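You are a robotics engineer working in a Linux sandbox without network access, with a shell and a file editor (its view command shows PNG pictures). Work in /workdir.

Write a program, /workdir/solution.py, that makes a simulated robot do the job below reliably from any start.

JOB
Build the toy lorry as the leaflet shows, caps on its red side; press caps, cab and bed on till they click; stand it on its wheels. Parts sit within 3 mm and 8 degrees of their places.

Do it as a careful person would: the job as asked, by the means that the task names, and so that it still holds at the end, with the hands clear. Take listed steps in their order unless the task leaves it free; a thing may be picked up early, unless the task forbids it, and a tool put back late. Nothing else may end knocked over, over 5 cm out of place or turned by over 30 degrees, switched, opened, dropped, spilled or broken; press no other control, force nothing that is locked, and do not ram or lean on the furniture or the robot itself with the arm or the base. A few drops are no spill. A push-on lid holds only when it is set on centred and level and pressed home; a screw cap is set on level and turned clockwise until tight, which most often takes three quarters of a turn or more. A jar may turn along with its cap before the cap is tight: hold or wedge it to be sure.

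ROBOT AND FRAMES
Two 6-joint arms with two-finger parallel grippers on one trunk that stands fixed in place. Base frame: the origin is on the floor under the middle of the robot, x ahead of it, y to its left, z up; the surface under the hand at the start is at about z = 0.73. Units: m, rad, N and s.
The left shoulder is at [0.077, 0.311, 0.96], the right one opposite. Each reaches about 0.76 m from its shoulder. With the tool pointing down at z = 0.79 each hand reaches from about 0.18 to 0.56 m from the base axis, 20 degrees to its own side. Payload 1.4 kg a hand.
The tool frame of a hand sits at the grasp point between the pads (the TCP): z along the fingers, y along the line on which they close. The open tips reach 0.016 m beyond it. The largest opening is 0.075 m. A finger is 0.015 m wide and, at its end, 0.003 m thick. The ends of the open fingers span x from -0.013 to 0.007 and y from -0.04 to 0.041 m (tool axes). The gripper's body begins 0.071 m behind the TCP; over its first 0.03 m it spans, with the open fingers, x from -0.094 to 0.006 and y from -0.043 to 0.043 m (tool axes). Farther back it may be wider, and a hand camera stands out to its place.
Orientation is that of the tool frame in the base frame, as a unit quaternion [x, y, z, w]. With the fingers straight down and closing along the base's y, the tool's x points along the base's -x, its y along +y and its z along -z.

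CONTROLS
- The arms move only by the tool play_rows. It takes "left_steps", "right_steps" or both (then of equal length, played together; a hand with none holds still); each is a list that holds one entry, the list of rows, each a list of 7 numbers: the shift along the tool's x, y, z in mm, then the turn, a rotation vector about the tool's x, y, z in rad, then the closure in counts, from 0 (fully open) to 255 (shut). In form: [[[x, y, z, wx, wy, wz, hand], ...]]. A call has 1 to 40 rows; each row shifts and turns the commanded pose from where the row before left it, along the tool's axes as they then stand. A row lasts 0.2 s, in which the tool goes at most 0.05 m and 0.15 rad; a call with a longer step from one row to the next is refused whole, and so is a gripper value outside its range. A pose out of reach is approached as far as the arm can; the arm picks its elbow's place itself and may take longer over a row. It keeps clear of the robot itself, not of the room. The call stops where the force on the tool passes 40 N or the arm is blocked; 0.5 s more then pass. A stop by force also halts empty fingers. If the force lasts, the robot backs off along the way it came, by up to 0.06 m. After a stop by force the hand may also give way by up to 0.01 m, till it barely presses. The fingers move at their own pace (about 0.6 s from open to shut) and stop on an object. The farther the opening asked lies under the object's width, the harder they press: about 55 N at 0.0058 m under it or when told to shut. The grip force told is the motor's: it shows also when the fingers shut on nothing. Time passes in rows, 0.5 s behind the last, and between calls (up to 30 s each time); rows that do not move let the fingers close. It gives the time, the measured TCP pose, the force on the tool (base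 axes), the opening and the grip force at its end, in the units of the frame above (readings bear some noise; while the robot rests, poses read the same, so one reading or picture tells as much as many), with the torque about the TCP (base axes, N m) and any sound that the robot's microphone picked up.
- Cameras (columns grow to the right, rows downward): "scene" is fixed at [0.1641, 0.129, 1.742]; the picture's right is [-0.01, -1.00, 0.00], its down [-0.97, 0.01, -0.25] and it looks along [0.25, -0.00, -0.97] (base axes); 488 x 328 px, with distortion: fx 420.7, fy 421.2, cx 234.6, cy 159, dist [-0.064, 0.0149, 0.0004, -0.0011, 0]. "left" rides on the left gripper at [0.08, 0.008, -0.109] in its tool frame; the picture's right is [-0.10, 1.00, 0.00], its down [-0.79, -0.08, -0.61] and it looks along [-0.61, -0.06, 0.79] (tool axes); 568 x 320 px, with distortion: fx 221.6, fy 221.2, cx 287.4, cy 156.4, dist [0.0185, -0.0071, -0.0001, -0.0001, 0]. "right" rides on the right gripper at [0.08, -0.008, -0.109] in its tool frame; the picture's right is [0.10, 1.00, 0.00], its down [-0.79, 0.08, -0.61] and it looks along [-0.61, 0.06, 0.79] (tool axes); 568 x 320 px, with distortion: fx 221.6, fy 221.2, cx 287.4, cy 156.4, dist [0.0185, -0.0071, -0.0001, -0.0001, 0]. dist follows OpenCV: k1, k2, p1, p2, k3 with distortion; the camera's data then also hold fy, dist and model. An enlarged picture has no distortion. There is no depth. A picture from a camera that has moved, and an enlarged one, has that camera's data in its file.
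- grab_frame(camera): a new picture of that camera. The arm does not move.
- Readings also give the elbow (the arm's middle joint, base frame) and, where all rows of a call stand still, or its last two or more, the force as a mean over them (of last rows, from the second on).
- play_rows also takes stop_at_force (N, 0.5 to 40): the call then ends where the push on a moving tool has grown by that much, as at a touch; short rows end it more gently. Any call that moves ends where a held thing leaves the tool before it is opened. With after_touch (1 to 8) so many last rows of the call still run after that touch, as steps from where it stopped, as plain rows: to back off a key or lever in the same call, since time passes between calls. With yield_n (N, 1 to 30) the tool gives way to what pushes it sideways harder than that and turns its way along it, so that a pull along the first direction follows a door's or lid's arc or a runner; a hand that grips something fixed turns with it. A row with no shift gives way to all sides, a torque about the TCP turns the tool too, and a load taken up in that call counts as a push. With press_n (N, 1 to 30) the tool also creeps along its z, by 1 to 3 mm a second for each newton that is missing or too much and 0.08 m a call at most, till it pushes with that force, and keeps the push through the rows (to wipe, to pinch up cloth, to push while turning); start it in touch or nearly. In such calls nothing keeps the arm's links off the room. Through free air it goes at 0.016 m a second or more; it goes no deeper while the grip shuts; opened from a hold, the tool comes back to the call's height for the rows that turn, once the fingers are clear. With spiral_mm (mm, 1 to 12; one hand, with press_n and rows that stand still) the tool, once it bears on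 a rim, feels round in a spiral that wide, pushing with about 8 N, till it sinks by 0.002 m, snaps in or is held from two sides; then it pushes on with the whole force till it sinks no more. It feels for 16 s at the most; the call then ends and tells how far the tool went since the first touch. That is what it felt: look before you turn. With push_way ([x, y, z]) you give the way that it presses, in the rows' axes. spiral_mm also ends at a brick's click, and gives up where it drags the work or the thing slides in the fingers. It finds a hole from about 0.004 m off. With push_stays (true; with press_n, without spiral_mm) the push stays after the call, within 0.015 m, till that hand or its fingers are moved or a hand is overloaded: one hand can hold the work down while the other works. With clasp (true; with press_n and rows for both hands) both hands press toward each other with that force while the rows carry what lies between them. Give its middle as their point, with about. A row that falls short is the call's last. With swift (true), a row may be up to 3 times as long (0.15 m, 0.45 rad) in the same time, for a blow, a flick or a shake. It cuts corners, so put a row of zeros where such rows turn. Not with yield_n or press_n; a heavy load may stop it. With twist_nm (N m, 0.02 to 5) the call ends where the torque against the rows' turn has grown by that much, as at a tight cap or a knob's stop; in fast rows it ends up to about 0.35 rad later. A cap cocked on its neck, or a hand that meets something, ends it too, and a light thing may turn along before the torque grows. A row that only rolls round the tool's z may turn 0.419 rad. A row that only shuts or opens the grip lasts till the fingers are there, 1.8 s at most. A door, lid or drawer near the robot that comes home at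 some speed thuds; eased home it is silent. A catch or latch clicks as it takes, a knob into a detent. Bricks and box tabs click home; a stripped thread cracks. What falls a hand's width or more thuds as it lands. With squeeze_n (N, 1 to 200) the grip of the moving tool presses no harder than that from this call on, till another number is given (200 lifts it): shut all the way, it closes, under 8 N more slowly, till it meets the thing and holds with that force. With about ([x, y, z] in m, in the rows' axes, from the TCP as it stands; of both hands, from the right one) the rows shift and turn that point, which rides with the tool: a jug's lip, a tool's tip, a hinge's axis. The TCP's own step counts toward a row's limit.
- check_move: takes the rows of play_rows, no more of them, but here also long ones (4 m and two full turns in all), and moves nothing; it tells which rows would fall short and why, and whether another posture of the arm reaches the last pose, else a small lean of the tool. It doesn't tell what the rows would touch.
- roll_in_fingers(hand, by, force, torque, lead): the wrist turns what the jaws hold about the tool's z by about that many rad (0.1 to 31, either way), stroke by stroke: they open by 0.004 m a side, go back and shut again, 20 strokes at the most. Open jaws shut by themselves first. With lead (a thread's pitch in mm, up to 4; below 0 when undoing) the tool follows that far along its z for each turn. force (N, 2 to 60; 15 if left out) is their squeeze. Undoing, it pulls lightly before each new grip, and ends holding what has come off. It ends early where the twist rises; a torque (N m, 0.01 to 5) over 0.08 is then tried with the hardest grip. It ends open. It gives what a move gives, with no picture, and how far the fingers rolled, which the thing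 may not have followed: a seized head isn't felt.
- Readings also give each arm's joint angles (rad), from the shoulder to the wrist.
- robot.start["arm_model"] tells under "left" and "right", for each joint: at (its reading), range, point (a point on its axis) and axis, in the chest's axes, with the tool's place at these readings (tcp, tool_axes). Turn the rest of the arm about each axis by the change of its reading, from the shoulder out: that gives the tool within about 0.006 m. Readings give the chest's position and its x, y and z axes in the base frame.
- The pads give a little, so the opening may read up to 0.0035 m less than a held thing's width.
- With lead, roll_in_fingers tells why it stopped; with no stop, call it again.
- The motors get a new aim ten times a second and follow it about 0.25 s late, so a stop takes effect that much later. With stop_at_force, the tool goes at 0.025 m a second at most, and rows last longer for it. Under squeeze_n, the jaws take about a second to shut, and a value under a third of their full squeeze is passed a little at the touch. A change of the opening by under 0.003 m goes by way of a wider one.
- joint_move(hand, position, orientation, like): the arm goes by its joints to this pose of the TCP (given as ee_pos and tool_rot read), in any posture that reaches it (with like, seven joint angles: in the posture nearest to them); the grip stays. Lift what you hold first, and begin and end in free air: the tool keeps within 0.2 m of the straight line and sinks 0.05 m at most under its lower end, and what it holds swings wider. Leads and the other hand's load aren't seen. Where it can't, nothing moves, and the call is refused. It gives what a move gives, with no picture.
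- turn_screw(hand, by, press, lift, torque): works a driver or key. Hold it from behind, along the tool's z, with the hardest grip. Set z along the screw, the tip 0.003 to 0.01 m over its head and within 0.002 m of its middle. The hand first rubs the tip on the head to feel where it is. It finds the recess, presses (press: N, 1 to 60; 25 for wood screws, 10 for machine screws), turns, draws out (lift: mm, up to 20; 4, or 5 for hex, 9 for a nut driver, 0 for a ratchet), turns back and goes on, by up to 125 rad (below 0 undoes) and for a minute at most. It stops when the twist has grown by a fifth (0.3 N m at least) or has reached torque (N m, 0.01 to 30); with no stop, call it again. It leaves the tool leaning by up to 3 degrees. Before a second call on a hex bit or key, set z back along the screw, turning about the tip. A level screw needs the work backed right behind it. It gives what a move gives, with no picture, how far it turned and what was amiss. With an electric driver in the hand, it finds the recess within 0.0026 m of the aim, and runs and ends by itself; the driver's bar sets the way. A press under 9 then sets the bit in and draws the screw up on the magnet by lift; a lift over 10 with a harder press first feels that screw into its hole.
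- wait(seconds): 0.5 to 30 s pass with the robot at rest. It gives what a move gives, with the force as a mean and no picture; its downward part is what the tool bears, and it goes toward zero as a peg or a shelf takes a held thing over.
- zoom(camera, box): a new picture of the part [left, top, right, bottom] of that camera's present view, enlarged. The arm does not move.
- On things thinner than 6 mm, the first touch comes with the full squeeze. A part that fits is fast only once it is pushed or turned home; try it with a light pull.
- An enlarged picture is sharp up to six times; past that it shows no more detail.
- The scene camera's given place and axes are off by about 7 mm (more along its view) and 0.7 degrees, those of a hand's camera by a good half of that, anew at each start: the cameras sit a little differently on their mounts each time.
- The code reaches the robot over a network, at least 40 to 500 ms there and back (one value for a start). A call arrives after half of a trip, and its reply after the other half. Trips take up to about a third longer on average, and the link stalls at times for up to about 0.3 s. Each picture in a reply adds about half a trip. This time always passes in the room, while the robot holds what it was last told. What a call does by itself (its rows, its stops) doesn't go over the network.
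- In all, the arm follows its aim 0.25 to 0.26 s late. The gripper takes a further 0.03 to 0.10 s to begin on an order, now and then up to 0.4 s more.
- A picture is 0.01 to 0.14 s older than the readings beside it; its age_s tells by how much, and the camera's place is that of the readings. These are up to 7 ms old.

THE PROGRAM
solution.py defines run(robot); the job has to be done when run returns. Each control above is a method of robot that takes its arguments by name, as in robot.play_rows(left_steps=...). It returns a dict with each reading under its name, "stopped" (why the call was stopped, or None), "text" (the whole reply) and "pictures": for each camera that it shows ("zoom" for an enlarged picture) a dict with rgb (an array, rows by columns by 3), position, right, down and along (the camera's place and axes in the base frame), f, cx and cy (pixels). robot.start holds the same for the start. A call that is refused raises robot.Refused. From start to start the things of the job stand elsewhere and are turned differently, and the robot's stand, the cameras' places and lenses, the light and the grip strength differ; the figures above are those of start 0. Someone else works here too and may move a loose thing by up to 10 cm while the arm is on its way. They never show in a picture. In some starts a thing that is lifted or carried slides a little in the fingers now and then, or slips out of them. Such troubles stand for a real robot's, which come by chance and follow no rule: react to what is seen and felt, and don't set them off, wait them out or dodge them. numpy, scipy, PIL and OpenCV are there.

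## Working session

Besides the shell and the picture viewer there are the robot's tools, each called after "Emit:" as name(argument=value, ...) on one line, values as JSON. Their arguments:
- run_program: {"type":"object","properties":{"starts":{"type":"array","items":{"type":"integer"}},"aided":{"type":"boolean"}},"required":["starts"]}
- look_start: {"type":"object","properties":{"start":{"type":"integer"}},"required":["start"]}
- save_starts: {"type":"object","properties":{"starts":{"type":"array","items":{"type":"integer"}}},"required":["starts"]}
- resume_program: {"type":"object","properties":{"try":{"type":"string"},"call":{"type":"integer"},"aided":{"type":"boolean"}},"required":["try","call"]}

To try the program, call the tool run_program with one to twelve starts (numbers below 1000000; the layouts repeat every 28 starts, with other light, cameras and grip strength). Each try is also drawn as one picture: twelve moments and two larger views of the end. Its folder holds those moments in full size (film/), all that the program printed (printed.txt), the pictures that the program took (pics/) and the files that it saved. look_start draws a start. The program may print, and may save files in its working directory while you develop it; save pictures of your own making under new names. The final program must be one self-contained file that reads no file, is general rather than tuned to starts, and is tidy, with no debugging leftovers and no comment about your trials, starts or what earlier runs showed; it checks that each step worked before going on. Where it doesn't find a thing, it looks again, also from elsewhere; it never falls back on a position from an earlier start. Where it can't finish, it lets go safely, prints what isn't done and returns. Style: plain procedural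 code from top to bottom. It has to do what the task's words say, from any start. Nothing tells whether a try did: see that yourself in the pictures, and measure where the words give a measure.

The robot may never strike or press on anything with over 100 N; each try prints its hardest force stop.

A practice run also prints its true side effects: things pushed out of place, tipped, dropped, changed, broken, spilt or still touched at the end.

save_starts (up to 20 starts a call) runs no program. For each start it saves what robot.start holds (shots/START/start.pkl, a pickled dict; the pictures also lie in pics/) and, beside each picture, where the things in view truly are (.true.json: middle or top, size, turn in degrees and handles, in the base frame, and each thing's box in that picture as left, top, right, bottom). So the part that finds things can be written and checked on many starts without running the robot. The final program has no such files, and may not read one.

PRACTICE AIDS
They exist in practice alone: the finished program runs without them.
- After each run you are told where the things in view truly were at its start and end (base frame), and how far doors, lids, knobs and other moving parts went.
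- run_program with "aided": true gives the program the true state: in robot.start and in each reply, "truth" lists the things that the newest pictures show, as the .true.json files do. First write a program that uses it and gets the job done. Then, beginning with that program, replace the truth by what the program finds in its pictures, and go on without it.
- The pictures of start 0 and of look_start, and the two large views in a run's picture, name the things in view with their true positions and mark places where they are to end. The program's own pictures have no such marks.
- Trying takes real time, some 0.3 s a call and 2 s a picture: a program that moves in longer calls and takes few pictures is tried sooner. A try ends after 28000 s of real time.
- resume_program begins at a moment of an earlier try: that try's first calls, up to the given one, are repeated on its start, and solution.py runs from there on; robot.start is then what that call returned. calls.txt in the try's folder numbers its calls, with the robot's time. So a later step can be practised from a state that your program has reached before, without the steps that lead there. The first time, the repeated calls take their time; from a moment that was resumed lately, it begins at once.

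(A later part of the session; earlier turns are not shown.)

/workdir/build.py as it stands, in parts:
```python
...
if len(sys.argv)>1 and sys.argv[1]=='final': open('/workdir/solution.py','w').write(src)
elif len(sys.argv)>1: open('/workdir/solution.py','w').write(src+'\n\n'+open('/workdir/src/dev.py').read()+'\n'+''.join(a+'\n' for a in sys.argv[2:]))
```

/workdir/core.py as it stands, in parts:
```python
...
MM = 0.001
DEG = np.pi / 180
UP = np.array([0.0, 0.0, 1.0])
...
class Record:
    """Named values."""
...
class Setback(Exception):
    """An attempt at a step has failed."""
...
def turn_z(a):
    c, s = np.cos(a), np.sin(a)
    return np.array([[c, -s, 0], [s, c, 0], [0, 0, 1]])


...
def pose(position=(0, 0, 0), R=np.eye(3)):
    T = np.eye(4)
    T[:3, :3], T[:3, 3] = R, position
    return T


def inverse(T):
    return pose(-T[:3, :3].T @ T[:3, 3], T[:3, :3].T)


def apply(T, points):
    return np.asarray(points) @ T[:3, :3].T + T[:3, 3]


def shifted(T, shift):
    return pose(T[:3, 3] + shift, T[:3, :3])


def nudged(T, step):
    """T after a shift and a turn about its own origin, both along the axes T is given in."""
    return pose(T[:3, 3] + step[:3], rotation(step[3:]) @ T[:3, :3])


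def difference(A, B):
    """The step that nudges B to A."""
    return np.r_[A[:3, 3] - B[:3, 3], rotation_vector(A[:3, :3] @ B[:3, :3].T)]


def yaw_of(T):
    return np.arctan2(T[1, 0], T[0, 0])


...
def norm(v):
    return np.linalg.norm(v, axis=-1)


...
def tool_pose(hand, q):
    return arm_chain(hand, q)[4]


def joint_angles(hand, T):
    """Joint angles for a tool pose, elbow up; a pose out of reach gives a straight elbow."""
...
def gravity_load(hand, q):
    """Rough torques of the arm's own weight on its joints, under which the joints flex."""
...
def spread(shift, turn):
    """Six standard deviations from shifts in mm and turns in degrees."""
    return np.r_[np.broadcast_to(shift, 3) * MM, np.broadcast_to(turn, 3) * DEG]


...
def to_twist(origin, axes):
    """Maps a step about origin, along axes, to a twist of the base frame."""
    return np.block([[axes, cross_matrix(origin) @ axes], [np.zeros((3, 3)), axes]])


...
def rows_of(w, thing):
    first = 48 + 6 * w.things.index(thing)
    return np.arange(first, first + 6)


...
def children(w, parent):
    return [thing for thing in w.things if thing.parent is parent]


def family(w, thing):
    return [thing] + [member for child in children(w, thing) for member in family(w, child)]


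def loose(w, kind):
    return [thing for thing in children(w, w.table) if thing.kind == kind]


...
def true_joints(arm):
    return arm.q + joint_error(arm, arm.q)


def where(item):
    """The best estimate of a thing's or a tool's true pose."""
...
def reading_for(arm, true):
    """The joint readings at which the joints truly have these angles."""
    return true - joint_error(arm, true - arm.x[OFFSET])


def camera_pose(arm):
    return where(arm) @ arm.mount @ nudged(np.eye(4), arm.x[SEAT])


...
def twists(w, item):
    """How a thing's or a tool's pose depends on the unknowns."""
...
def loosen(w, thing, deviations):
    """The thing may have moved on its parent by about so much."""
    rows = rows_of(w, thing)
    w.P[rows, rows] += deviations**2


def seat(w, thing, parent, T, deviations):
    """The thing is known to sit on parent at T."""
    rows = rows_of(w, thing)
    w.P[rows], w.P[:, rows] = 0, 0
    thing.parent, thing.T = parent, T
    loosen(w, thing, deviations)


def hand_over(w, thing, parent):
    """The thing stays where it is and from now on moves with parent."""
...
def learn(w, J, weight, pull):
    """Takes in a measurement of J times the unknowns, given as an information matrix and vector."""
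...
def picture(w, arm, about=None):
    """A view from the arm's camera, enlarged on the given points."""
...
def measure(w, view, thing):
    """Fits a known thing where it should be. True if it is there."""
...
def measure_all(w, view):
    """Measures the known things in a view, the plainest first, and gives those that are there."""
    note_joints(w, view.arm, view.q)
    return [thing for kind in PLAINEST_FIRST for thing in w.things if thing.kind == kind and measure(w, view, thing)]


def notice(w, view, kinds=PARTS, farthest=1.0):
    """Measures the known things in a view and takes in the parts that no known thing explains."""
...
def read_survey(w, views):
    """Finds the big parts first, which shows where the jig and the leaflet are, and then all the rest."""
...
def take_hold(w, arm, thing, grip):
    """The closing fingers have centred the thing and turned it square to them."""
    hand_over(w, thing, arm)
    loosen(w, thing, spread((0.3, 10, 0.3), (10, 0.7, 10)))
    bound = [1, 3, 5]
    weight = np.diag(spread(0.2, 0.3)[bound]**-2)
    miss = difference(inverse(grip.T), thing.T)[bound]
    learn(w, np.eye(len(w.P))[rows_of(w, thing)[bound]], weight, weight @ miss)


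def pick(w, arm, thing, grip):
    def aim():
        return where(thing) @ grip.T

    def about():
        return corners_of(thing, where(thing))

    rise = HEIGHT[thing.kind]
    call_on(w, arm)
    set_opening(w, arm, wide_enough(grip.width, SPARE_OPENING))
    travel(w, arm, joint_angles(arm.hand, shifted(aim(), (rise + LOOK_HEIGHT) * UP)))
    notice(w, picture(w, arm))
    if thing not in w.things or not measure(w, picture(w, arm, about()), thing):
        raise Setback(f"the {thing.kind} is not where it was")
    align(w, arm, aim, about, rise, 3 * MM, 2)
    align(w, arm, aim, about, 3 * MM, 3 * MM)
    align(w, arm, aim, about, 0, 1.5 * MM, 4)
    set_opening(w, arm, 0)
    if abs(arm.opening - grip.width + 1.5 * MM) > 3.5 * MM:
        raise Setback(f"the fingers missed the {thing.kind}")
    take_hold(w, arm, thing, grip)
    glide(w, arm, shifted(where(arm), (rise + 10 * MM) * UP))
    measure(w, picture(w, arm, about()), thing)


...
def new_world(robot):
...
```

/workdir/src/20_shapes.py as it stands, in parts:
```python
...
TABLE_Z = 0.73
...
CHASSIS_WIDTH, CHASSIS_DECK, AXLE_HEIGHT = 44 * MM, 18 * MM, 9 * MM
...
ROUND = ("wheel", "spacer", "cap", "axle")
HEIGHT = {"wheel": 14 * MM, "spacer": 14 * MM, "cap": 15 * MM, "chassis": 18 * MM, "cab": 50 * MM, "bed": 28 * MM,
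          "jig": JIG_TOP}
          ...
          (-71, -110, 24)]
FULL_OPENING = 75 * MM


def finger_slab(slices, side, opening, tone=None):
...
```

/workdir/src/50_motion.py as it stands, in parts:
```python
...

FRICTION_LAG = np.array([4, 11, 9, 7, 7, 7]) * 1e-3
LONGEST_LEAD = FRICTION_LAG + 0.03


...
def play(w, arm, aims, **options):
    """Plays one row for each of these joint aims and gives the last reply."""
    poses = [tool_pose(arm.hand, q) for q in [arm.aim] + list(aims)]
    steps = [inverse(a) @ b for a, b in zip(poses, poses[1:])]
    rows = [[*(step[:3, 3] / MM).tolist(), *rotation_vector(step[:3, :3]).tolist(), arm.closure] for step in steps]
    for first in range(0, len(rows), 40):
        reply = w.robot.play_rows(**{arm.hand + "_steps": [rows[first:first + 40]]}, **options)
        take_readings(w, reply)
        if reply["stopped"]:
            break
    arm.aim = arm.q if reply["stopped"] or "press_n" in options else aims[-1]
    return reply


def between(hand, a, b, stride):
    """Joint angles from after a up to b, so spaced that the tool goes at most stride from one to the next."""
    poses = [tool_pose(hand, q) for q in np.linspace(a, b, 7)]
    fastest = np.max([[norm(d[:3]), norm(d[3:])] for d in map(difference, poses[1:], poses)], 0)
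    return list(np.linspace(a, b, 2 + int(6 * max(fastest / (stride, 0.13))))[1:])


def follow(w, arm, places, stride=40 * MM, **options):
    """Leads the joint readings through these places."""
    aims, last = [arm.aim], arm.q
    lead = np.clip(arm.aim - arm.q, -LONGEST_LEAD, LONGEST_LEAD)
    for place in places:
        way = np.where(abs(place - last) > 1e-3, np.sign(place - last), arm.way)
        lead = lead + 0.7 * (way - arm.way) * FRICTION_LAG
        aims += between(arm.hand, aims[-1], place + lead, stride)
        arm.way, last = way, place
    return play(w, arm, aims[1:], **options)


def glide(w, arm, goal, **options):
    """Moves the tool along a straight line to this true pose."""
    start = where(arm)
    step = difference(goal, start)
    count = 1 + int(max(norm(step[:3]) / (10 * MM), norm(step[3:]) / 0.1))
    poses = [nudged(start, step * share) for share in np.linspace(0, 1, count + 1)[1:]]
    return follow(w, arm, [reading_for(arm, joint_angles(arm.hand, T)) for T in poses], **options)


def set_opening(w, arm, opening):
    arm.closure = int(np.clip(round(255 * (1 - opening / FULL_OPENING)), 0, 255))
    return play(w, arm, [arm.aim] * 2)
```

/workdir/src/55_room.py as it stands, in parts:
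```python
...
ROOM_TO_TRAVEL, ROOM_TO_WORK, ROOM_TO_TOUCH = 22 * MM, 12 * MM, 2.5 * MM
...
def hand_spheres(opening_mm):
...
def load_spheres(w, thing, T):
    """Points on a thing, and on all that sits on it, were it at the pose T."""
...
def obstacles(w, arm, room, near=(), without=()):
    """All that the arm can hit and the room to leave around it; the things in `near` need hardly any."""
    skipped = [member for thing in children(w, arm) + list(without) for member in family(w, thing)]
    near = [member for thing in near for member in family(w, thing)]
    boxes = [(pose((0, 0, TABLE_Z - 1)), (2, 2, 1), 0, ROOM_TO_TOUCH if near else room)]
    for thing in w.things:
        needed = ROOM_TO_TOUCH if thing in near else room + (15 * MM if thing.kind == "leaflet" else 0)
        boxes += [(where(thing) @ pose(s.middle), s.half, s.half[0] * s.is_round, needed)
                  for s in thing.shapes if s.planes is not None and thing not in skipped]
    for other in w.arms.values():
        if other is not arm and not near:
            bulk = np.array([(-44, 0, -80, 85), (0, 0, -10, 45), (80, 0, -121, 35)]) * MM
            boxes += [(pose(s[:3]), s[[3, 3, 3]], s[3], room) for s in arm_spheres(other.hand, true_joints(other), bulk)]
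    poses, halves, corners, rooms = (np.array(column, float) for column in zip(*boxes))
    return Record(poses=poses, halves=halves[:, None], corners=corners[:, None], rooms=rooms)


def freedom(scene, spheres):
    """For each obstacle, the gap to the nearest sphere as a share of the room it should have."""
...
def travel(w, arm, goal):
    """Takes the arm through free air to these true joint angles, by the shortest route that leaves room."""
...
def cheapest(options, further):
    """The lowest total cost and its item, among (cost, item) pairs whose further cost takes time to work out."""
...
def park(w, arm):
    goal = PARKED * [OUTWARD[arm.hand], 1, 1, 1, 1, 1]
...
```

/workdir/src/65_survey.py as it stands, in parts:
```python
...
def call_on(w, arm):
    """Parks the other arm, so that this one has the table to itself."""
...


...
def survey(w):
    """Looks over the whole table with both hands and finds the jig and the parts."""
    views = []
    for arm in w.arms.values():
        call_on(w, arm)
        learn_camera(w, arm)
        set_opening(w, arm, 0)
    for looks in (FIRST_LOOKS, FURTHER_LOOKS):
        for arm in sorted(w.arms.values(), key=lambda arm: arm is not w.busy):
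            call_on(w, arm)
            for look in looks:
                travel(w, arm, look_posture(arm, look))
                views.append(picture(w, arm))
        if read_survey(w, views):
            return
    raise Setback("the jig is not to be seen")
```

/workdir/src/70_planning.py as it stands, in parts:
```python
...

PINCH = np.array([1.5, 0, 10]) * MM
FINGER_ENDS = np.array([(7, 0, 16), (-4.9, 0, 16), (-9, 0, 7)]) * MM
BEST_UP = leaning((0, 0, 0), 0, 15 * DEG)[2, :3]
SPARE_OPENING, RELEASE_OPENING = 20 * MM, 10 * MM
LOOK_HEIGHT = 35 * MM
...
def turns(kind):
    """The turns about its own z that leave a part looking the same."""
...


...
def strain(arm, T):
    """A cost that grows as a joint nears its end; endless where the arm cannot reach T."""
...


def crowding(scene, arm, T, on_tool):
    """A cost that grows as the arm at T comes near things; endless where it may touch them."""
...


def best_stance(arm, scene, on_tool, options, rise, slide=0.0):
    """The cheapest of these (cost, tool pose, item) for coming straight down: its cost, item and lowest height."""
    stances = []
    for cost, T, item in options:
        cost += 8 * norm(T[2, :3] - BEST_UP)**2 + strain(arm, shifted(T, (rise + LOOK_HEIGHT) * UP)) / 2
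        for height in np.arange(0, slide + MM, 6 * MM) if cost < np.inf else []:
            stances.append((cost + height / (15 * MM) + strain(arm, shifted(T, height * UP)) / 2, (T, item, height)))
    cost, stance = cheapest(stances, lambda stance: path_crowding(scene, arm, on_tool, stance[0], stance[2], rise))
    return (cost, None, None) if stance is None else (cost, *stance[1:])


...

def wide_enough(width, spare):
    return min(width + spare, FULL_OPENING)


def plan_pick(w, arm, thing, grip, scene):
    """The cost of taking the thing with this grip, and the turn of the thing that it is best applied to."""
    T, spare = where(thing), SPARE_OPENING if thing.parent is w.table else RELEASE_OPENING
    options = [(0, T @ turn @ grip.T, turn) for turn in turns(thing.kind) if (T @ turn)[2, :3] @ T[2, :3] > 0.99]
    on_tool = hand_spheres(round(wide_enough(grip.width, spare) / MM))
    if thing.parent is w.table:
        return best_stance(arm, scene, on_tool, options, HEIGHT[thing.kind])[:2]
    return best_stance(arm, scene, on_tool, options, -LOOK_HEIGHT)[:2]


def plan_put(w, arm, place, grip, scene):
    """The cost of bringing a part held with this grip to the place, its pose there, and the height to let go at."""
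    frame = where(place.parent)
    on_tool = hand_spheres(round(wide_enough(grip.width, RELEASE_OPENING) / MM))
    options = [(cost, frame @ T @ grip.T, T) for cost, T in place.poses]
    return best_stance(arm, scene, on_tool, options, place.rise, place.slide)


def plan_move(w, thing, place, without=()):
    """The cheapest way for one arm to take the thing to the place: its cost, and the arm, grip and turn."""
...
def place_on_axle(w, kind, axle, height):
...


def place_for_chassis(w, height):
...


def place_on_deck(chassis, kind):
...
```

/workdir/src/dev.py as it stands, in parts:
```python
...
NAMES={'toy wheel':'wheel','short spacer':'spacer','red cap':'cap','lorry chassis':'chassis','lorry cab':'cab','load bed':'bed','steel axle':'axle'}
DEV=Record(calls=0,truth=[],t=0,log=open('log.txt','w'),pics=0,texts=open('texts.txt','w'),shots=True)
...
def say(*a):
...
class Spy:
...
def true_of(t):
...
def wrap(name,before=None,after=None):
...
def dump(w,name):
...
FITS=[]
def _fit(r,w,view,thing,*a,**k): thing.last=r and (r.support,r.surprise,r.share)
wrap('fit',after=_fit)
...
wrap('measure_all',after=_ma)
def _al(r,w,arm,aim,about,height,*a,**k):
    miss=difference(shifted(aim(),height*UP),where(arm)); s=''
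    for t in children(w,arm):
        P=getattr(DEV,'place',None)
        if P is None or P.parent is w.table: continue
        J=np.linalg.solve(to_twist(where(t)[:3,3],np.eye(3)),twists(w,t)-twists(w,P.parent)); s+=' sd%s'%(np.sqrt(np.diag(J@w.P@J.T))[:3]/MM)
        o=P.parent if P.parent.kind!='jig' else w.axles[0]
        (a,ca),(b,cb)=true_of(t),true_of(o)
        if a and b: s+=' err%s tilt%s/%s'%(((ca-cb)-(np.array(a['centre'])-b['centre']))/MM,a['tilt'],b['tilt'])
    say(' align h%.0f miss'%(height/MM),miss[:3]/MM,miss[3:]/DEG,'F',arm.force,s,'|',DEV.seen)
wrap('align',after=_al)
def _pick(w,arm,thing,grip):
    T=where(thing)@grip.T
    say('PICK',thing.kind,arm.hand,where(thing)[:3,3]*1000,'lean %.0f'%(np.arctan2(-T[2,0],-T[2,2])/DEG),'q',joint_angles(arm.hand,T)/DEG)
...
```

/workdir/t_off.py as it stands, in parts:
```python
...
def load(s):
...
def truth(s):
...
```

```bash
cd /workdir; cat runs/016_start0/log.txt; cat > t_stiff.py <<'E'
from core import *
import pickle,sys
np.set_printoptions(precision=1,suppress=True,linewidth=200)
EV=[e for e in pickle.load(open(sys.argv[1]+'/ev.pkl','rb')) if e['e']=='play']
def jac(h,q):
    T=tool_pose(h,q); return np.transpose([difference(tool_pose(h,q+1e-5*e),T)/1e-5 for e in np.eye(6)])
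last=None; X=[];Y=[]
for e in EV:
    tau=-jac(e['hand'],e['q']).T@np.r_[e['F'],e['M']]; d=e['aim']-e['q']
    print(e['call'],e['n'],'dq',(e['q']-last)*1e3 if last is not None else '','lead',d*1e3,'F',e['F'],'tau',np.round(tau*10),list(e['k']))
    last=e['q']
    if not e['k']: X.append(d);Y.append(tau)
X=np.array(X);Y=np.array(Y); print((X*Y).sum(0)/(X*X).sum(0))
E
python3 t_stiff.py runs/016_start0
```

```text
  24    26 STOPPED stopped in row 2 (right hand): the force on the tool passed its limit at 46 N (the readings are from after the stop); the commanded pose is now the measured one
  26    28 STOPPED stopped in row 3 (right hand): the force on the tool passed its limit at 48 N (the readings are from after the stop); the commanded pose is now the measured one
  29    34 10 [-1.6  0.2 11.2] [ 2.7 -0.8  1.4]
  30    35 [-2.6 -0.3 10.8]
  31    39 25 [-6.8  1.1 26.5] [ 2.3 -0.9 -0.2]
  32    40 [-6.2 -0.5 25.5]
  55    67 STOPPED stopped in row 2 (right hand): the force on the tool passed its limit at 43 N (the readings are from after the stop); the commanded pose is now the measured one
  58    73 10 [-5.2 -0.5 10.8] [ 0.  -0.2  0. ]
  59    74 [-5.7 -0.8 11.6]
  60    78 25 [-14.9  -2.2  25.5] [-0.1 -0.9 -2.6]
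  61    79 [-14.8  -2.4  26.3]
4 2 dq  lead [ 0.6 -0.1  0.2 -0.   0.   0.6] F [ 0.3 -1.1  0.7] tau [ 4.  2.  2.  0. -2.  0.] []
5 7 dq [-535.1  -79.2  718.8 -967.   -56.1 -525.9] lead [ -4.4 -16.5  12.3 -11.1  -8.8  -1.5] F [ 2.1 -0.3 -1.1] tau [ 0. -1.  5.  4.  0. -0.] []
6 2 dq [  -2.2   41.7   42.3 -101.9   -4.9    7.4] lead [-4.4  9.1  3.9 -4.  -7.7  3.8] F [-0.4 -0.7  1.2] tau [ 2.  3.  2. -0. -1.  0.] []
7 1 dq [  9.2   9.2 -11.4  17.9   3.9   5.9] lead [  4.    7.9 -10.1   0.7   3.2   4.6] F [-1.5  0.9  0.1] tau [-2. -2. -6. -4.  1. -0.] []
8 1 dq [  1.4 -17.4  17.4 -10.   -0.4  -4.3] lead [  2.  -12.7  10.9  -9.8   3.8  -3.3] F [ 0.6 -0.6 -1.5] tau [ 1. -3. -0.  1. -1.  0.] []
9 1 dq [-5.6  1.7  0.1  0.4 -0.8 -1.4] lead [-2.3  6.9 -6.8  1.5  4.3 -2.1] F [-0.6  0.8  0.3] tau [-2. -0. -3. -2.  1. -1.] []
10 1 dq [ -2.3   6.8 -18.3   7.7  -3.2   0.4] lead [ -3.8  13.3 -10.6   3.5  -3.5  -6.2] F [-1.8  0.5  1. ] tau [-0.  0. -5. -4.  0. -0.] []
11 1 dq [ -6.8   9.2  11.2 -18.2   1.  -13.2] lead [-4.1 12.   8.7 -8.8 -4.3 -2.4] F [ 0.7 -0.1  1.2] tau [ 0.  4.  5.  2.  0. -0.] []
12 1 dq [ 5.6 12.3 -4.5  3.9  4.  14.6] lead [  2.2  11.1 -15.2   3.9   2.9   2.8] F [-1.7 -1.2  0. ] tau [ 4. -2. -6. -3. -3.  1.] []
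13 1 dq [ -4.6  -6.7  -1.    8.6  -4.4 -10. ] lead [ -6.  -17.9   7.6  -2.3  -7.7  -9.1] F [ 0.2 -0.1 -0.4] tau [ 0. -1.  0.  0. -0. -0.] []
14 1 dq [ 15.8 -25.    1.6   2.3   1.4  16.3] lead [  3.7 -17.1   8.4   6.1   7.3   3.5] F [ 0.9 -0.5 -0.6] tau [ 1.  0.  3.  2. -1.  0.] []
15 2 dq [-42.1  -9.3  33.6 -12.1  -8.4 -41.1] lead [ -6.6 -12.1   9.4  -8.3  -5.8 -10.5] F [1.6 0.3 0.2] tau [-1.  3.  7.  4.  1. -1.] []
16 2 dq [ 24.7  14.6 -20.3   0.7   2.5  18.4] lead [  5.5   9.8 -13.1   8.7  10.1  10.7] F [-1.9  0.4  1.1] tau [ 0.  0. -5. -4.  0. -0.] []
17 2 dq [ -4.4  49.7 -53.    4.4   4.5   4.9] lead [  0.4   7.4 -14.9  16.3   8.3   7.4] F [-1.4  0.5  0.7] tau [-1. -0. -5. -3.  0. -0.] []
18 1 dq [ 23.8 -11.   -1.5  26.8   2.3  18.9] lead [  5.6 -17.5   0.2  10.9  11.8   6.7] F [ 0.8 -0.7 -1.2] tau [ 2. -2.  1.  2. -1.  0.] []
19 2 dq [-34.5 -33.6  34.3 -14.7  -2.6 -33.6] lead [ -3.8 -11.5   4.8  -5.4  -4.4  -5.9] F [ 1.5 -0.2 -1.1] tau [-0. -0.  4.  3.  0. -0.] []
20 1 dq [  4.1  14.6   4.3 -27.4   0.    6.4] lead [ 1.4 12.3  0.6  2.3 -8.4  1.8] F [-1.3  0.1  0.4] tau [ 0. -1. -4. -3. -0.  0.] []
21 6 dq [  14.3  145.4   28.6 -155.1   -1.8    9.9] lead [  2.9  58.9  13.5 -65.3  -5.2   5. ] F [-6.   0.4 20.9] tau [ 2. 46.  8. -8. -1. -0.] []
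22 1 dq [-0.8  3.8 -5.2  5.5  0.9  0.9] lead [  0.8  73.3  12.  -89.5  -0.9  -0.9] F [-7.7  0.3 26.1] tau [  4.  56.   9. -11.  -1.  -0.] []
23 3 dq [ 0.3 -0.3  0.5 -0.3  0.1  0.2] lead [  0.6  73.6  11.5 -89.3  -1.   -1.1] F [-7.4  1.1 24.9] tau [  1.  54.   8. -10.  -0.  -0.] []
24 2 dq [ -1.2  -2.2 -12.6  35.4  -0.3  -1.9] lead [   1.8  156.6   23.8 -205.2   -0.7    0.8] F [-0.5  2.1  3.7] tau [-6.  8.  2. -2.  3. -1.] []
25 3 dq [ -0.6   0.2   2.2 -10.1  -1.8  -0.1] lead [ 0.6 -0.2 -2.2 10.1  1.8  0.1] F [-0.5  0.1  4.1] tau [ 0. 10.  4. -0. -0. -0.] []
26 4 dq [ -2.5   0.9 -10.4  30.5  -2.2  -0.9] lead [   4.9  239.    24.6 -301.7    3.3    1.8] F [ 0.  -0.4  0.7] tau [ 1.  2.  1. -0. -1.  0.] []
27 3 dq [  0.3  -0.2   1.8 -24.5   1.5   1. ] lead [-0.3  0.2 -1.8 24.5 -1.5 -1. ] F [0.1 0.4 0.6] tau [-2.  1.  0. -1.  1.  0.] []
28 1 dq [  4.9  -5.6  19.  -37.1   4.2   1. ] lead [-0.3  3.4  4.6  0.6 -2.4 -0.2] F [-0.8 -0.3  8.8] tau [ 1. 23. 12.  1. -1.  0.] []
29 15 dq [-0.9  1.4  0.3 -1.2 -2.2 -0.5] lead [ 0.6  2.   4.3  1.8 -0.2  0.3] F [-1.6  0.2 11.2] tau [-0. 28. 12. -1.  0.  0.] ['press_n', 'push_way']
30 3 dq [0. 0. 0. 0. 0. 0.] lead [0. 0. 0. 0. 0. 0.] F [-2.6 -0.3 10.8] tau [ 2. 25.  7. -3. -1.  0.] []
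31 15 dq [ 0.5  4.9  2.9 -8.2  2.1  0.2] lead [-0.5 -4.9 -2.9  8.2 -2.1 -0.2] F [-6.8  1.1 26.5] tau [ 1. 60. 14. -8. -0. -0.] ['press_n', 'push_way']
32 3 dq [0. 0. 0. 0. 0. 0.] lead [0. 0. 0. 0. 0. 0.] F [-6.2 -0.5 25.5] tau [ 5. 59. 16. -6. -3.  0.] []
33 5 dq [   1.8 -100.1   -3.    77.9   -0.3    2.8] lead [ -0.3 -68.6 -37.6 113.6   1.3   0.6] F [ 0.4  0.1 -1.6] tau [-1. -4. -1.  1.  0.  0.] []
34 6 dq [  48.8  277.6 -583.1  160.9 -320.2 -463.5] lead [  5.2 -21.7 -42.8  78.5  -9.7  -4.5] F [-3.1  0.6  0.5] tau [ -2.  -2. -10.  -7.   1.  -1.] []
35 3 dq [  8.   53.8   6.2 -58.7  -6.2   4.8] lead [  2.7 -28.  -17.5  63.4 -14.5   5.2] F [-1.6  0.6  2.1] tau [-2.  7. -0. -2.  1. -1.] []
36 2 dq [ 1.4 -1.6  9.4 11.3 -9.1  4.9] lead [  7.1 -48.8 -22.8  74.   -6.4   8.2] F [1.5 0.5 0. ] tau [-3.  2.  5.  3.  1.  0.] []
37 2 dq [  2.7  -8.9  25.3 -18.8   4.9   2. ] lead [  7.2 -58.4 -18.4  69.5   5.9   7.7] F [ 1.4  0.  -0.3] tau [-1.  1.  4.  3.  0.  0.] []
38 1 dq [-3.1 -3.4 -7.9  4.6  0.5  0.2] lead [  2.9 -44.4 -36.1  72.4   7.   -4.6] F [1.2 0.1 0. ] tau [-1.  1.  4.  2.  0.  0.] []
39 1 dq [ -2.7   3.6 -17.8   3.6  -0.9  -5.4] lead [  2.8 -23.2 -44.3  81.7   7.2  -5.7] F [-3.7  0.8  0.8] tau [ -2.  -3. -12.  -8.   1.  -1.] []
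40 2 dq [ -1.1   7.2   6.9 -13.7  -0.   -5.8] lead [  0.4 -30.3 -16.9  74.5   5.9  -4.2] F [-0.3  0.4  0.3] tau [-2.  1. -0. -0.  0. -0.] []
41 1 dq [ 5.7  0.7 -8.8 14.9  3.5  8.5] lead [  1.9 -24.5 -39.3  72.6   2.8   2.3] F [-0.7  0.   1. ] tau [-0.  3.  0. -1.  1.  0.] []
42 2 dq [-12.1  -1.9  17.8  -8.   -8.7 -11.5] lead [ -0.6 -50.7 -27.   73.9  -3.6  -3.9] F [ 0.4 -0.4 -0.6] tau [ 2. -2.  0.  1. -1.  0.] []
43 2 dq [17.9 -6.5 -3.  -0.3 10.1 19.4] lead [  5.7 -51.8 -44.3  82.1   6.6   5. ] F [-0.1  0.2 -0.6] tau [-1. -2. -2. -0. -0.  1.] []
44 3 dq [-29.4  -6.5  30.  -11.9  -8.  -31.2] lead [ -4.2 -55.7 -21.2  77.6 -10.4  -7.7] F [ 2.7 -0.2 -1.3] tau [-0. -1.  7.  5. -0.  0.] []
45 1 dq [ 13.9   3.4 -30.   13.7  -0.2  17.5] lead [  7.2 -25.5 -37.6  75.3   3.2   4.8] F [-2.1  1.1  0.3] tau [-5. -2. -7. -4.  2. -1.] []
46 1 dq [ -2.8  28.4 -43.9   5.6   2.6  -2. ] lead [  1.5 -14.9 -56.4  93.2   0.4  -8.7] F [-2.2  0.9 -0.2] tau [-3. -4. -9. -5.  1. -1.] []
47 2 dq [ 20.2   1.  -11.1  15.4   2.5  12.3] lead [  3.  -35.  -40.3  79.4   2.6   0.8] F [-2.3 -0.7  0.5] tau [ 4. -1. -6. -4. -1. -0.] []
48 3 dq [-29.6  -8.4  45.1 -13.   -9.8 -26.2] lead [ -2.6 -52.1 -27.2  77.4  -6.8  -7.7] F [-0.4  0.8 -0.6] tau [-3. -4. -4. -2.  1. -1.] []
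49 1 dq [  6.9   1.  -12.5   1.1   4.8   2.6] lead [  1.2 -45.  -36.4  68.5   0.8   5.6] F [-0.4  0.9 -0.3] tau [-4. -2. -3. -2.  1. -1.] []
50 6 dq [   3.4  101.5   18.2 -139.8   -0.9   15.4] lead [ 7.5 -2.7 -8.  35.1  4.7  4.8] F [-5.9 -0.6  8.8] tau [ 5. 28.  1. -5.  1. -1.] []
51 2 dq [-16.   10.6  -1.3 -10.8 -36.1   5.2] lead [ 16.   43.7   2.4 -44.5  36.1  -5.2] F [-12.7  -2.4  21.2] tau [ 15.  69.   7. -10.   4.  -2.] []
52 3 dq [-0.7  0.5 -0.8  0.8 -1.7  1.7] lead [ 16.8  43.2   3.2 -45.3  37.8  -6.9] F [-12.   -0.7  20.2] tau [  7.  65.   6. -10.   6.  -2.] []
53 2 dq [ -9.   10.3  -7.1  -1.  -20.9  17.2] lead [ 25.8  89.9   5.3 -96.3  58.7 -24.1] F [-19.   -3.4  32.6] tau [ 22. 107.  12. -14.   8.  -4.] []
54 3 dq [0.1 0.1 0.1 0.2 0.6 0.5] lead [ 25.6  89.8   5.3 -96.6  58.1 -24.5] F [-20.6  -3.2  32.5] tau [ 22. 103.   5. -18.   8.  -4.] []
55 2 dq [ -7.6  -8.1  -8.2  24.6 -24.1  11.2] lead [  33.3  157.4    2.5 -169.7   82.2  -35.7] F [-1.  -0.2  3.2] tau [ 1. 12.  4.  0.  2. -0.] []
56 3 dq [-0.6  0.5 -1.5  1.4 -0.3 -0.6] lead [ 0.6 -0.5  1.5 -1.4  0.3  0.6] F [-0.6 -0.2  3.6] tau [ 1. 14.  7.  1.  2. -0.] []
57 1 dq [ 32.2 -13.4  12.5  -6.5  81.3 -27.7] lead [ 1.6 -0.5  6.4 -8.6  1.2 -7.4] F [-4.2 -1.   7.6] tau [ 6. 26.  4. -2.  1. -1.] []
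58 15 dq [-0.1  2.4 -1.4  1.7 -1.2 -0.3] lead [  1.7  -2.8   7.8 -10.3   2.3  -7.1] F [-5.2 -0.5 10.8] tau [ 4. 37.  8. -3.  3. -1.] ['press_n', 'push_way']
59 3 dq [0. 0. 0. 0. 0. 0.] lead [0. 0. 0. 0. 0. 0.] F [-5.7 -0.8 11.6] tau [ 6. 40.  8. -3.  3. -2.] []
60 15 dq [ -6.3   7.9   1.9 -11.2 -13.7   1.2] lead [ 6.3 -7.9 -1.9 11.2 13.7 -1.2] F [-14.9  -2.2  25.5] tau [ 15.  83.   9. -11.   5.  -3.] ['press_n', 'push_way']
61 3 dq [0. 0. 0. 0. 0. 0.] lead [0. 0. 0. 0. 0. 0.] F [-14.8  -2.4  26.3] tau [ 16.  87.  12. -11.   5.  -3.] []
62 5 dq [ 28.1 -31.6  16.   32.   52.9 -20.5] lead [ -13.8 -110.4  -31.6  150.   -33.     1.7] F [ 2.7 -1.5 -0.8] tau [ 6.  2.  9.  6. -2.  1.] []
[37.9 21.1 10.7  1.6  8.   6.9]
```

```bash
cd /workdir
python3 - <<'E'
from core import *
import pickle
EV=[e for e in pickle.load(open('runs/016_start0/ev.pkl','rb')) if e['e']=='play']
for c in (12,42): 
    e=[e for e in EV if e['call']==c][0]; print(gravity_load('right',e['q']).round(2))
E
cat t_lag.py | head -30; cat runs/015_start0/texts.txt | grep -v -E "^(left|right|chest)" | grep -v "^[0-9]* play_rows" | sort | uniq -c | sort -rn | head
```

```text
[0.   6.01 3.72 0.45 0.03 0.  ]
[0.   9.34 4.44 0.64 0.17 0.  ]
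from t_dim import *
for s in (4,5,12):
    log=pickle.load(open(f'runs/005_start{s}/log.pkl','rb'))
    for h in HANDS:
        L=[l for l in log if l['h']==h]
        qc=np.array([joint_angles(h,l['cmd']) for l in L]); q=np.array([joint_angles(h,readT(l['r'],h)) for l in L])
        g=np.array([gravity_load(h,x) for x in q])[1:]; d=np.sign(np.diff(q,axis=0)); lead=(qc-q)[1:]*1e3; big=abs(np.diff(q,axis=0))>.04
        out=[]
        for j in range(6):
            A=np.c_[d[:,j],g[:,j],np.ones(len(d))][big[:,j]]; y=lead[big[:,j],j]; c=np.linalg.lstsq(A,y,rcond=None)[0]; out.append('%5.1f g%5.1f c%5.1f ±%.1f'%(*c,np.std(y-A@c)))
        print(s,h[0],' | '.join(out))
print(np.abs(g).mean(0))
     24 stops so far: 1, the hardest at 40 N
      1 stopped in row 2 (left hand): the force on the tool passed its limit at 40 N (the readings are from after the stop); the commanded pose is now the measured one
      1 3 grab_frame {'camera': 'right'} taken
      1 2 grab_frame {'camera': 'left'} taken
      1 1 wait {'seconds': 2} t: 2.6
```

```bash
cd /workdir && python3 - <<'E'
def sub(f,a,b,n=1):
    s=open(f).read(); assert a in s,(f,a); open(f,'w').write(s.replace(a,b,n))
f='src/50_motion.py'
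sub(f,'''FRICTION_LAG = np.array([4, 11, 9, 7, 7, 7]) * 1e-3
LONGEST_LEAD = FRICTION_LAG + 0.03
''','''STIFFNESS = np.array([80, 80, 80, 10, 10, 10])
IDLE_LAG, LAG_PER_LOAD = np.array([4, 3, 3, 5, 5.5, 5.5]) * 1e-3, np.array([0, 1.8, 1.8, 4, 4, 0]) * 1e-3
''')
sub(f,'''    arm.aim = arm.q if reply["stopped"] or "press_n" in options else aims[-1]''','''    arm.aim = arm.q if reply["stopped"] else aims[-1]''')
sub(f,'''    lead = np.clip(arm.aim - arm.q, -LONGEST_LEAD, LONGEST_LEAD)
    for place in places:
        way = np.where(abs(place - last) > 1e-3, np.sign(place - last), arm.way)
        lead = lead + 0.7 * (way - arm.way) * FRICTION_LAG
        aims += between(arm.hand, aims[-1], place + lead, stride)
        arm.way, last = way, place
''','''    lead = (arm.aim - arm.q) / friction_lag(arm, arm.q)
    for place in places:
        way = np.where(abs(place - last) > 1e-3, np.sign(place - last), arm.way)
        lead = np.where(way == arm.way, np.clip(lead, -2.2, 2.2), 0.85 * way)
        aims += between(arm.hand, aims[-1], place + lead * friction_lag(arm, place), stride)
        arm.way, last = way, place
''')
sub(f,'''def follow(''','''def friction_lag(arm, q):
    return IDLE_LAG + LAG_PER_LOAD * abs(gravity_load(arm.hand, q))


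def follow(''')
s=open(f).read()
a=s.index('def glide'); b=s.index('def set_opening')
s=s[:a]+'''def glide(w, arm, *goals):
    """Moves the tool along straight lines through these true poses."""
    poses = []
    for start, goal in zip((where(arm),) + goals, goals):
        step = difference(goal, start)
        count = 1 + int(max(norm(step[:3]) / (10 * MM), norm(step[3:]) / 0.1))
        poses += [nudged(start, step * share) for share in np.linspace(0, 1, count + 1)[1:]]
    return follow(w, arm, [reading_for(arm, joint_angles(arm.hand, T)) for T in poses])


def push_down(w, arm, force):
    """Sets the joint aims so far beyond where the joints are that the pinch point pushes down with this force."""
    heights = [apply(tool_pose(arm.hand, true_joints(arm) + step), PINCH)[2] for step in np.r_[np.eye(6), np.zeros((1, 6))] * 1e-5]
    levers = (heights[:6] - heights[6]) / 1e-5
    aim = arm.q - force * levers / STIFFNESS
    arm.way = np.zeros(6)
    return play(w, arm, between(arm.hand, arm.aim, aim, 10 * MM) + [aim])


'''+s[b:]
open(f,'w').write(s)
sub('src/70_planning.py','PINCH = np.array([1.5, 0, 10]) * MM\n','')
sub('src/20_shapes.py','FULL_OPENING = 75 * MM\n','FULL_OPENING = 75 * MM\nPINCH = np.array([1.5, 0, 10]) * MM\n')
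f='src/70_planning.py'
s=open(f).read()
a=s.index('def best_stance'); b=s.index('def wide_enough')
s=s[:a]+'''def best_stance(arm, scene, on_tool, options, rise, slide=0.0, way=UP):
    """The cheapest of these (cost, tool pose, item) to come straight in to: its cost, item and least height."""
    def path_crowding(stance):
        worst = 0
        for height in np.linspace(stance.low, rise + LOOK_HEIGHT, 2 + int(rise / (25 * MM))):
            if worst < np.inf:
                worst = max(worst, crowding(scene, arm, shifted(stance.T, height * way), on_tool))
        return worst

    stances = []
    for cost, T, item in options:
        cost += 8 * norm(T[2, :3] - BEST_UP)**2 + strain(arm, shifted(T, (rise + LOOK_HEIGHT) * way)) / 2
        stances += [(cost + low / (15 * MM) + strain(arm, shifted(T, low * way)) / 2, Record(T=T, item=item, low=low))
                    for low in np.arange(0, slide + MM, 6 * MM) if cost < np.inf]
    cost, stance = cheapest(stances, path_crowding)
    return (cost, None, None) if stance is None else (cost, stance.item, stance.low)


def way_in(w, thing):
    """The side from which the hand comes to a thing."""
    return UP if thing.parent is w.table else where(thing)[:3, 2]


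'''+s[b:]
a=s.index('    T, spare = where(thing)'); b=s.index('def plan_put')
s=s[:a]+'''    T = where(thing)
    options = [(0, T @ turn @ grip.T, turn) for turn in turns(thing.kind) if (T @ turn)[2, :3] @ T[2, :3] > 0.99]
    on_tool = hand_spheres(round(wide_enough(grip.width, SPARE_OPENING) / MM))
    return best_stance(arm, scene, on_tool, options, HEIGHT[thing.kind], way=way_in(w, thing))[:2]


'''+s[b:]
s=s.replace("SPARE_OPENING, RELEASE_OPENING = 20 * MM, 10 * MM","SPARE_OPENING, RELEASE_OPENING = 18 * MM, 10 * MM")
s+='''

def place_on_table(w, thing, rests, around):
    """Free poses, as near as may be to the point `around`, on the part of the table where the kit lay."""
    scene = obstacles(w, w.busy, 70 * MM, [w.table], [thing])
    scene.rooms[0] = MM
    points, found = load_spheres(w, thing, np.eye(4)), []
    spots = [(x, y) for x in np.arange(0.2, 0.7, 0.025) for y in np.arange(-0.4, 0.4, 0.025)]
    for (cost, R), yaw in itertools.product(rests, range(0, 360, 360 if thing.kind in ROUND else 30)):
        turned = points[:, :3] @ (turn_z(yaw * DEG) @ R).T
        lift = -turned[:, 2].min()

        def lack_of_room(spot):
            spheres = np.pad(turned + (*spot, TABLE_Z + lift), ((0, 0), (0, 1)))
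            free = freedom(scene, spheres)[1:].min()
            on_bench = (spheres[:, :2] @ w.bench[:, :2].T + w.bench[:, 2]).max() < 10 * MM
            return 12 * max(1 - free, 0)**2 if on_bench and free > 0.15 else np.inf

        further, spot = cheapest([(20 * norm(np.subtract(spot, around)), spot) for spot in spots], lack_of_room)
        if spot is not None:
            T = pose((*spot, lift), turn_z(yaw * DEG) @ R)
            found += [(cost + further, T @ turn) for turn in turns(thing.kind)]
    return Record(kind=thing.kind, parent=w.table, poses=found, near=[w.table], rise=10 * MM, slide=0, clicks=False)
'''
open(f,'w').write(s)
sub('src/55_room.py','near = [member for thing in near for member in family(w, thing)]','touched = [member for thing in near if thing is not w.table for member in family(w, thing)]')
sub('src/55_room.py','if thing in near else room +','if thing in touched else room +')
sub('src/65_survey.py','''        if read_survey(w, views):
            return
''','''        if read_survey(w, views):
            kit = [thing for thing in children(w, w.table) if thing.seen > 2]
            w.bench = ConvexHull(np.vstack([corners_of(thing, where(thing)) for thing in kit])[:, :2]).equations
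            return
''')
E
cat > src/80_handling.py <<'E'


# ---------------------------------------------------------------- taking and putting

SEARCH = np.array([0, 0, 2, -2, 3.5, -3.5]) * MM


def corners_of(thing, T):
    return apply(T, np.vstack([s.points for s in thing.shapes]))


def come_in(w, arm, aim, about, steps):
    """Brings the tool to each of these steps away from aim() in turn, and looks from there."""
    for step in steps:
        glide(w, arm, shifted(aim(), step))
        measure_all(w, picture(w, arm, about()))


def settle(w, arm, goal, tolerance):
    """Corrects the tool's pose until it is at the goal. The height counts half."""
    for _ in range(4):
        if norm(difference(goal, where(arm)) * (1, 1, 0.5, 0.03, 0.03, 0.04)) > tolerance:
            glide(w, arm, goal)


def take_hold(w, arm, thing, grip):
    """The closing fingers have centred the thing and turned it square to them."""
    hand_over(w, thing, arm)
    loosen(w, thing, spread((0.3, 10, 0.3), (10, 0.7, 10)))
    bound = [1, 3, 5]
    weight = np.diag(spread(0.2, 0.3)[bound]**-2)
    miss = difference(inverse(grip.T), thing.T)[bound]
    learn(w, np.eye(len(w.P))[rows_of(w, thing)[bound]], weight, weight @ miss)
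    arm.width = grip.width


def pick(w, arm, thing, grip):
    def aim():
        return where(thing) @ grip.T

    def about():
        return corners_of(thing, where(thing))

    rise, way = HEIGHT[thing.kind], way_in(w, thing)
    call_on(w, arm)
    set_opening(w, arm, wide_enough(grip.width, SPARE_OPENING))
    travel(w, arm, joint_angles(arm.hand, shifted(aim(), (rise + LOOK_HEIGHT) * way)))
    notice(w, picture(w, arm))
    if thing not in w.things or not measure(w, picture(w, arm, about()), thing):
        raise Setback(f"the {thing.kind} is not where it was")
    come_in(w, arm, aim, about, [rise * way, 5 * MM * way])
    settle(w, arm, aim(), 1.5 * MM)
    measure_all(w, picture(w, arm, about()))
    settle(w, arm, aim(), 2.2 * MM)
    set_opening(w, arm, 0)
    if abs(arm.opening - grip.width + 1.2 * MM) > 3 * MM:
        raise Setback(f"the fingers missed the {thing.kind}")
    take_hold(w, arm, thing, grip)
    glide(w, arm, shifted(where(arm), (rise + 15 * MM) * UP))
    measure_all(w, picture(w, arm, about()))


def height_above(arm, T):
    return where(arm)[2, 3] - T[2, 3]


def enter(w, arm, aim, about, place):
    """Lowers the held part until the axle or the pegs are in it. If it bears on them, tries again close by."""
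    for offset in SEARCH:
        come_in(w, arm, aim, about, np.outer(place.rise + np.array([11, 5]) * MM, UP))
        sight = camera_pose(arm)[:3, 2] * (1, 1, 0)
        goal = shifted(aim(), offset * sight / norm(sight))
        settle(w, arm, shifted(goal, (place.rise + 4 * MM) * UP), 1.5 * MM)
        glide(w, arm, shifted(goal, (place.rise + MM) * UP), shifted(goal, (place.rise - 16 * MM) * UP))
        if height_above(arm, aim()) < place.rise - (2 if place.clicks else 7) * MM:
            return
    raise Setback(f"the {place.kind} does not go on")


def press_home(w, arm):
    """Presses harder and harder until there is a click."""
    clicked = False
    for force in (8, 15, 22, 30):
        clicked = clicked or "click" in push_down(w, arm, force)["text"]
    push_down(w, arm, 0)
    return clicked


def put(w, arm, thing, place):
    def aim():
        return where(place.parent) @ seated @ inverse(thing.T)

    def about():
        return np.vstack([corners_of(thing, T) for T in (where(thing), where(place.parent) @ seated)])

    scene = obstacles(w, arm, ROOM_TO_WORK, place.near)
    _, seated, low = plan_put(w, arm, place, Record(T=inverse(thing.T), width=arm.width), scene)
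    travel(w, arm, joint_angles(arm.hand, shifted(aim(), (place.rise + LOOK_HEIGHT) * UP)))
    measure_all(w, picture(w, arm))
    measure_all(w, picture(w, arm, about()))
    come_in(w, arm, aim, about, [(place.rise + 22 * MM) * UP])
    if place.parent is w.table:
        come_in(w, arm, aim, about, [place.rise * UP])
        glide(w, arm, shifted(aim(), -4 * MM * UP))
    else:
        enter(w, arm, aim, about, place)
    if place.clicks:
        press_home(w, arm)
        measure_all(w, picture(w, arm, about()))
    elif place.parent is not w.table:
        glide(w, arm, shifted(aim(), low * UP))
    push_down(w, arm, 0)
    set_opening(w, arm, wide_enough(arm.width, RELEASE_OPENING))
    if place.parent is w.table:
        seat(w, thing, w.table, seated, spread((4, 4, 0.2), (0.3, 0.3, 3)))
    else:
        seat(w, thing, place.parent, seated, spread(0.3, (0.5, 0.5, 0)))
    way = -where(arm)[:3, 2] if thing.kind == "chassis" else UP
    glide(w, arm, shifted(where(arm), (45 * MM if thing.kind == "chassis" else max(place.rise - low, 20 * MM) + 20 * MM) * way))
    measure_all(w, picture(w, arm, about()))


def fit_part(w, place):
    plans = {}

    def planned(thing):
        cost, plans[thing] = plan_move(w, thing, place)
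        return cost

    options = [(20 * norm(where(thing)[:2, 3] - where(w.jig)[:2, 3]), thing) for thing in loose(w, place.kind)]
    _, thing = cheapest(options, planned)
    arm, grip, turn = plans[thing]
    thing.T = thing.T @ turn
    pick(w, arm, thing, grip)
    put(w, arm, thing, place)
    return thing


def stand_lorry(w, chassis):
    for axle in w.axles:
        hand_over(w, axle, chassis)
    place = place_on_table(w, chassis, [(0, np.eye(3))], (0.4, 0))
    _, (arm, grip, _) = plan_move(w, chassis, place)
    pick(w, arm, chassis, grip)
    put(w, arm, chassis, place)
E
python3 - <<'E'
s=open('/workdir/src/dev.py').read()
a=s.index('def _al('); b=s.index('def _pick(')
s=s[:a]+'''def relerr(w,arm):
    s=''
    for t in children(w,arm):
        P=getattr(DEV,'place',None)
        if P is None or P.parent is w.table: continue
        J=np.linalg.solve(to_twist(where(t)[:3,3],np.eye(3)),twists(w,t)-twists(w,P.parent)); s+=' sd%s'%(np.sqrt(np.diag(J@w.P@J.T))[:3]/MM)
        o=P.parent if P.parent.kind!='jig' else w.axles[0]
        (a,ca),(b,cb)=true_of(t),true_of(o)
        if a and b: s+=' err%s tilt%s/%s'%(((ca-cb)-(np.array(a['centre'])-b['centre']))/MM,a['tilt'],b['tilt'])
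    return s
def _ci(r,w,arm,aim,about,steps):
    miss=difference(shifted(aim(),steps[-1]),where(arm))
    say(' in h%.0f miss'%(norm(steps[-1])/MM),miss[:3]/MM,miss[3:]/DEG,relerr(w,arm),'|',DEV.seen)
wrap('come_in',after=_ci)
def _st(r,w,arm,goal,tol): say(' settled',difference(goal,where(arm))[:3]/MM)
wrap('settle',after=_st)
def _ha(r,arm,T): say(' height %.1f'%(r/MM),'side',(where(arm)-T)[:2,3]/MM,'F',arm.force)
wrap('height_above',after=_ha)
def _pd(r,w,arm,force):
    P=getattr(DEV,'place',None); t=children(w,arm)
    say(' push',force,'F',arm.force,'at',(inverse(where(P.parent))@where(t[0]))[:3,3]/MM if P and t else '',[l for l in r['text'].split('\\n') if 'click' in l or 'sound' in l or 'heard' in l])
wrap('push_down',after=_pd)
'''+s[b:]
s=s.replace("thing.last=r and (r.support,r.surprise,r.share)","thing.last=r and tuple(round(float(x),2) for x in (r.support,r.surprise,r.share))")
s+='''
def _sl(w,c): say('STEP lorry'); dump(w,'w%04d.pkl'%DEV.calls)
wrap('stand_lorry',_sl)
'''
open('/workdir/src/dev.py','w').write(s)
E
cat > p_a.py <<'E'
def run(robot):
    w=new_world(Spy(robot)); survey(w)
    h=0
    for kind in ['wheel','spacer','chassis','spacer','wheel','cap']:
        if kind=='chassis': chassis=fit_part(w,place_for_chassis(w,h)); h+=CHASSIS_WIDTH; continue
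        for a in w.axles: fit_part(w,place_on_axle(w,kind,a,h))
        h+=HEIGHT[kind]
    stand_lorry(w,chassis)
    for kind in ('cab','bed'): fit_part(w,place_on_deck(chassis,kind))
    park(w,w.busy)
E
cat >> t_plan.py <<'E'
    ch=[t for t in w.things if t.kind=='chassis'][0]
    w.bench=ConvexHull([x['centre'][:2] for x in truth(s) if x['name'] in NAMES]).equations
    for a in w.axles: hand_over(w,a,ch)
    t0=time.time(); p=place_on_table(w,ch,[(0,np.eye(3))],(0.4,0)); c,pl=plan_move(w,ch,p)
    if pl:
        c2,T,_=plan_put(w,pl[0],p,pl[1],obstacles(w,pl[0],ROOM_TO_WORK,p.near,[ch])); seat(w,ch,w.table,T,spread(0,0))
        print('   lorry %.1f'%c,pl[0].hand,T[:3,3].round(3),yaw_of(T)/DEG,[plan_move(w,loose(w,k)[0],place_on_deck(ch,k))[0] for k in('cab','bed')],'%.0fs'%(time.time()-t0))
    else: print('   lorry NONE',len(p.poses))
E
python3 build.py dev "$(cat p_a.py)"; for s in 0 2 4 9; do echo $s; done | OMP_NUM_THREADS=1 xargs -P 2 -n 1 python3 t_plan.py
```

```text
0 whe:L3/l20/h24 whe:L3/l20/h24 spa:L2/l20/h12 spa:L2/l30/h0 cha:R22/l20/h18 spa:L2/l20/h0 spa:L2/l20/h0 whe:L1/l20/h0 whe:L2/l20/h0 cap:L1/l20/h0 cap:R3/l20/h0 3s
   lorry NONE 12
2 whe:R4/l30/h18 whe:R4/l30/h18 spa:R3/l30/h0 spa:R2/l30/h0 cha:L19/l10/h0 spa:R3/l30/h0 spa:R2/l30/h0 whe:L5/l40/h0 whe:L7/l50/h0 cap:R3/l30/h0 cap:R1/l20/h0 4s
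   lorry 20.0 left [ 0.4   -0.05   0.017] 90.0 [inf, np.float64(1.759073001476474)] 1s
4 whe:L4/l30/h18 whe:R4/l20/h24 spa:R3/l30/h0 spa:R2/l30/h0 cha:L19/l20/h0 spa:L2/l30/h0 spa:R5/l40/h0 whe:L3/l30/h0 whe:L5/l40/h0 cap:L2/l30/h0 cap:R2/l20/h0 4s
   lorry 19.4 left [0.4   0.    0.017] 90.0 [np.float64(1.3109820809605637), np.float64(1.4575497519227074)] 0s
9 whe:L3/l20/h24 whe:L3/l30/h18 spa:L3/l30/h0 spa:L2/l30/h0 cha:R19/l10/h0 spa:L2/l20/h0 spa:L2/l20/h0 whe:L1/l20/h0 whe:L2/l20/h0 cap:L1/l20/h0 cap:R3/l20/h0 4s
   lorry 20.0 right [0.35  0.    0.017] 90.0 [np.float64(1.3010884413100345), np.float64(1.34250959723131)] 0s
```

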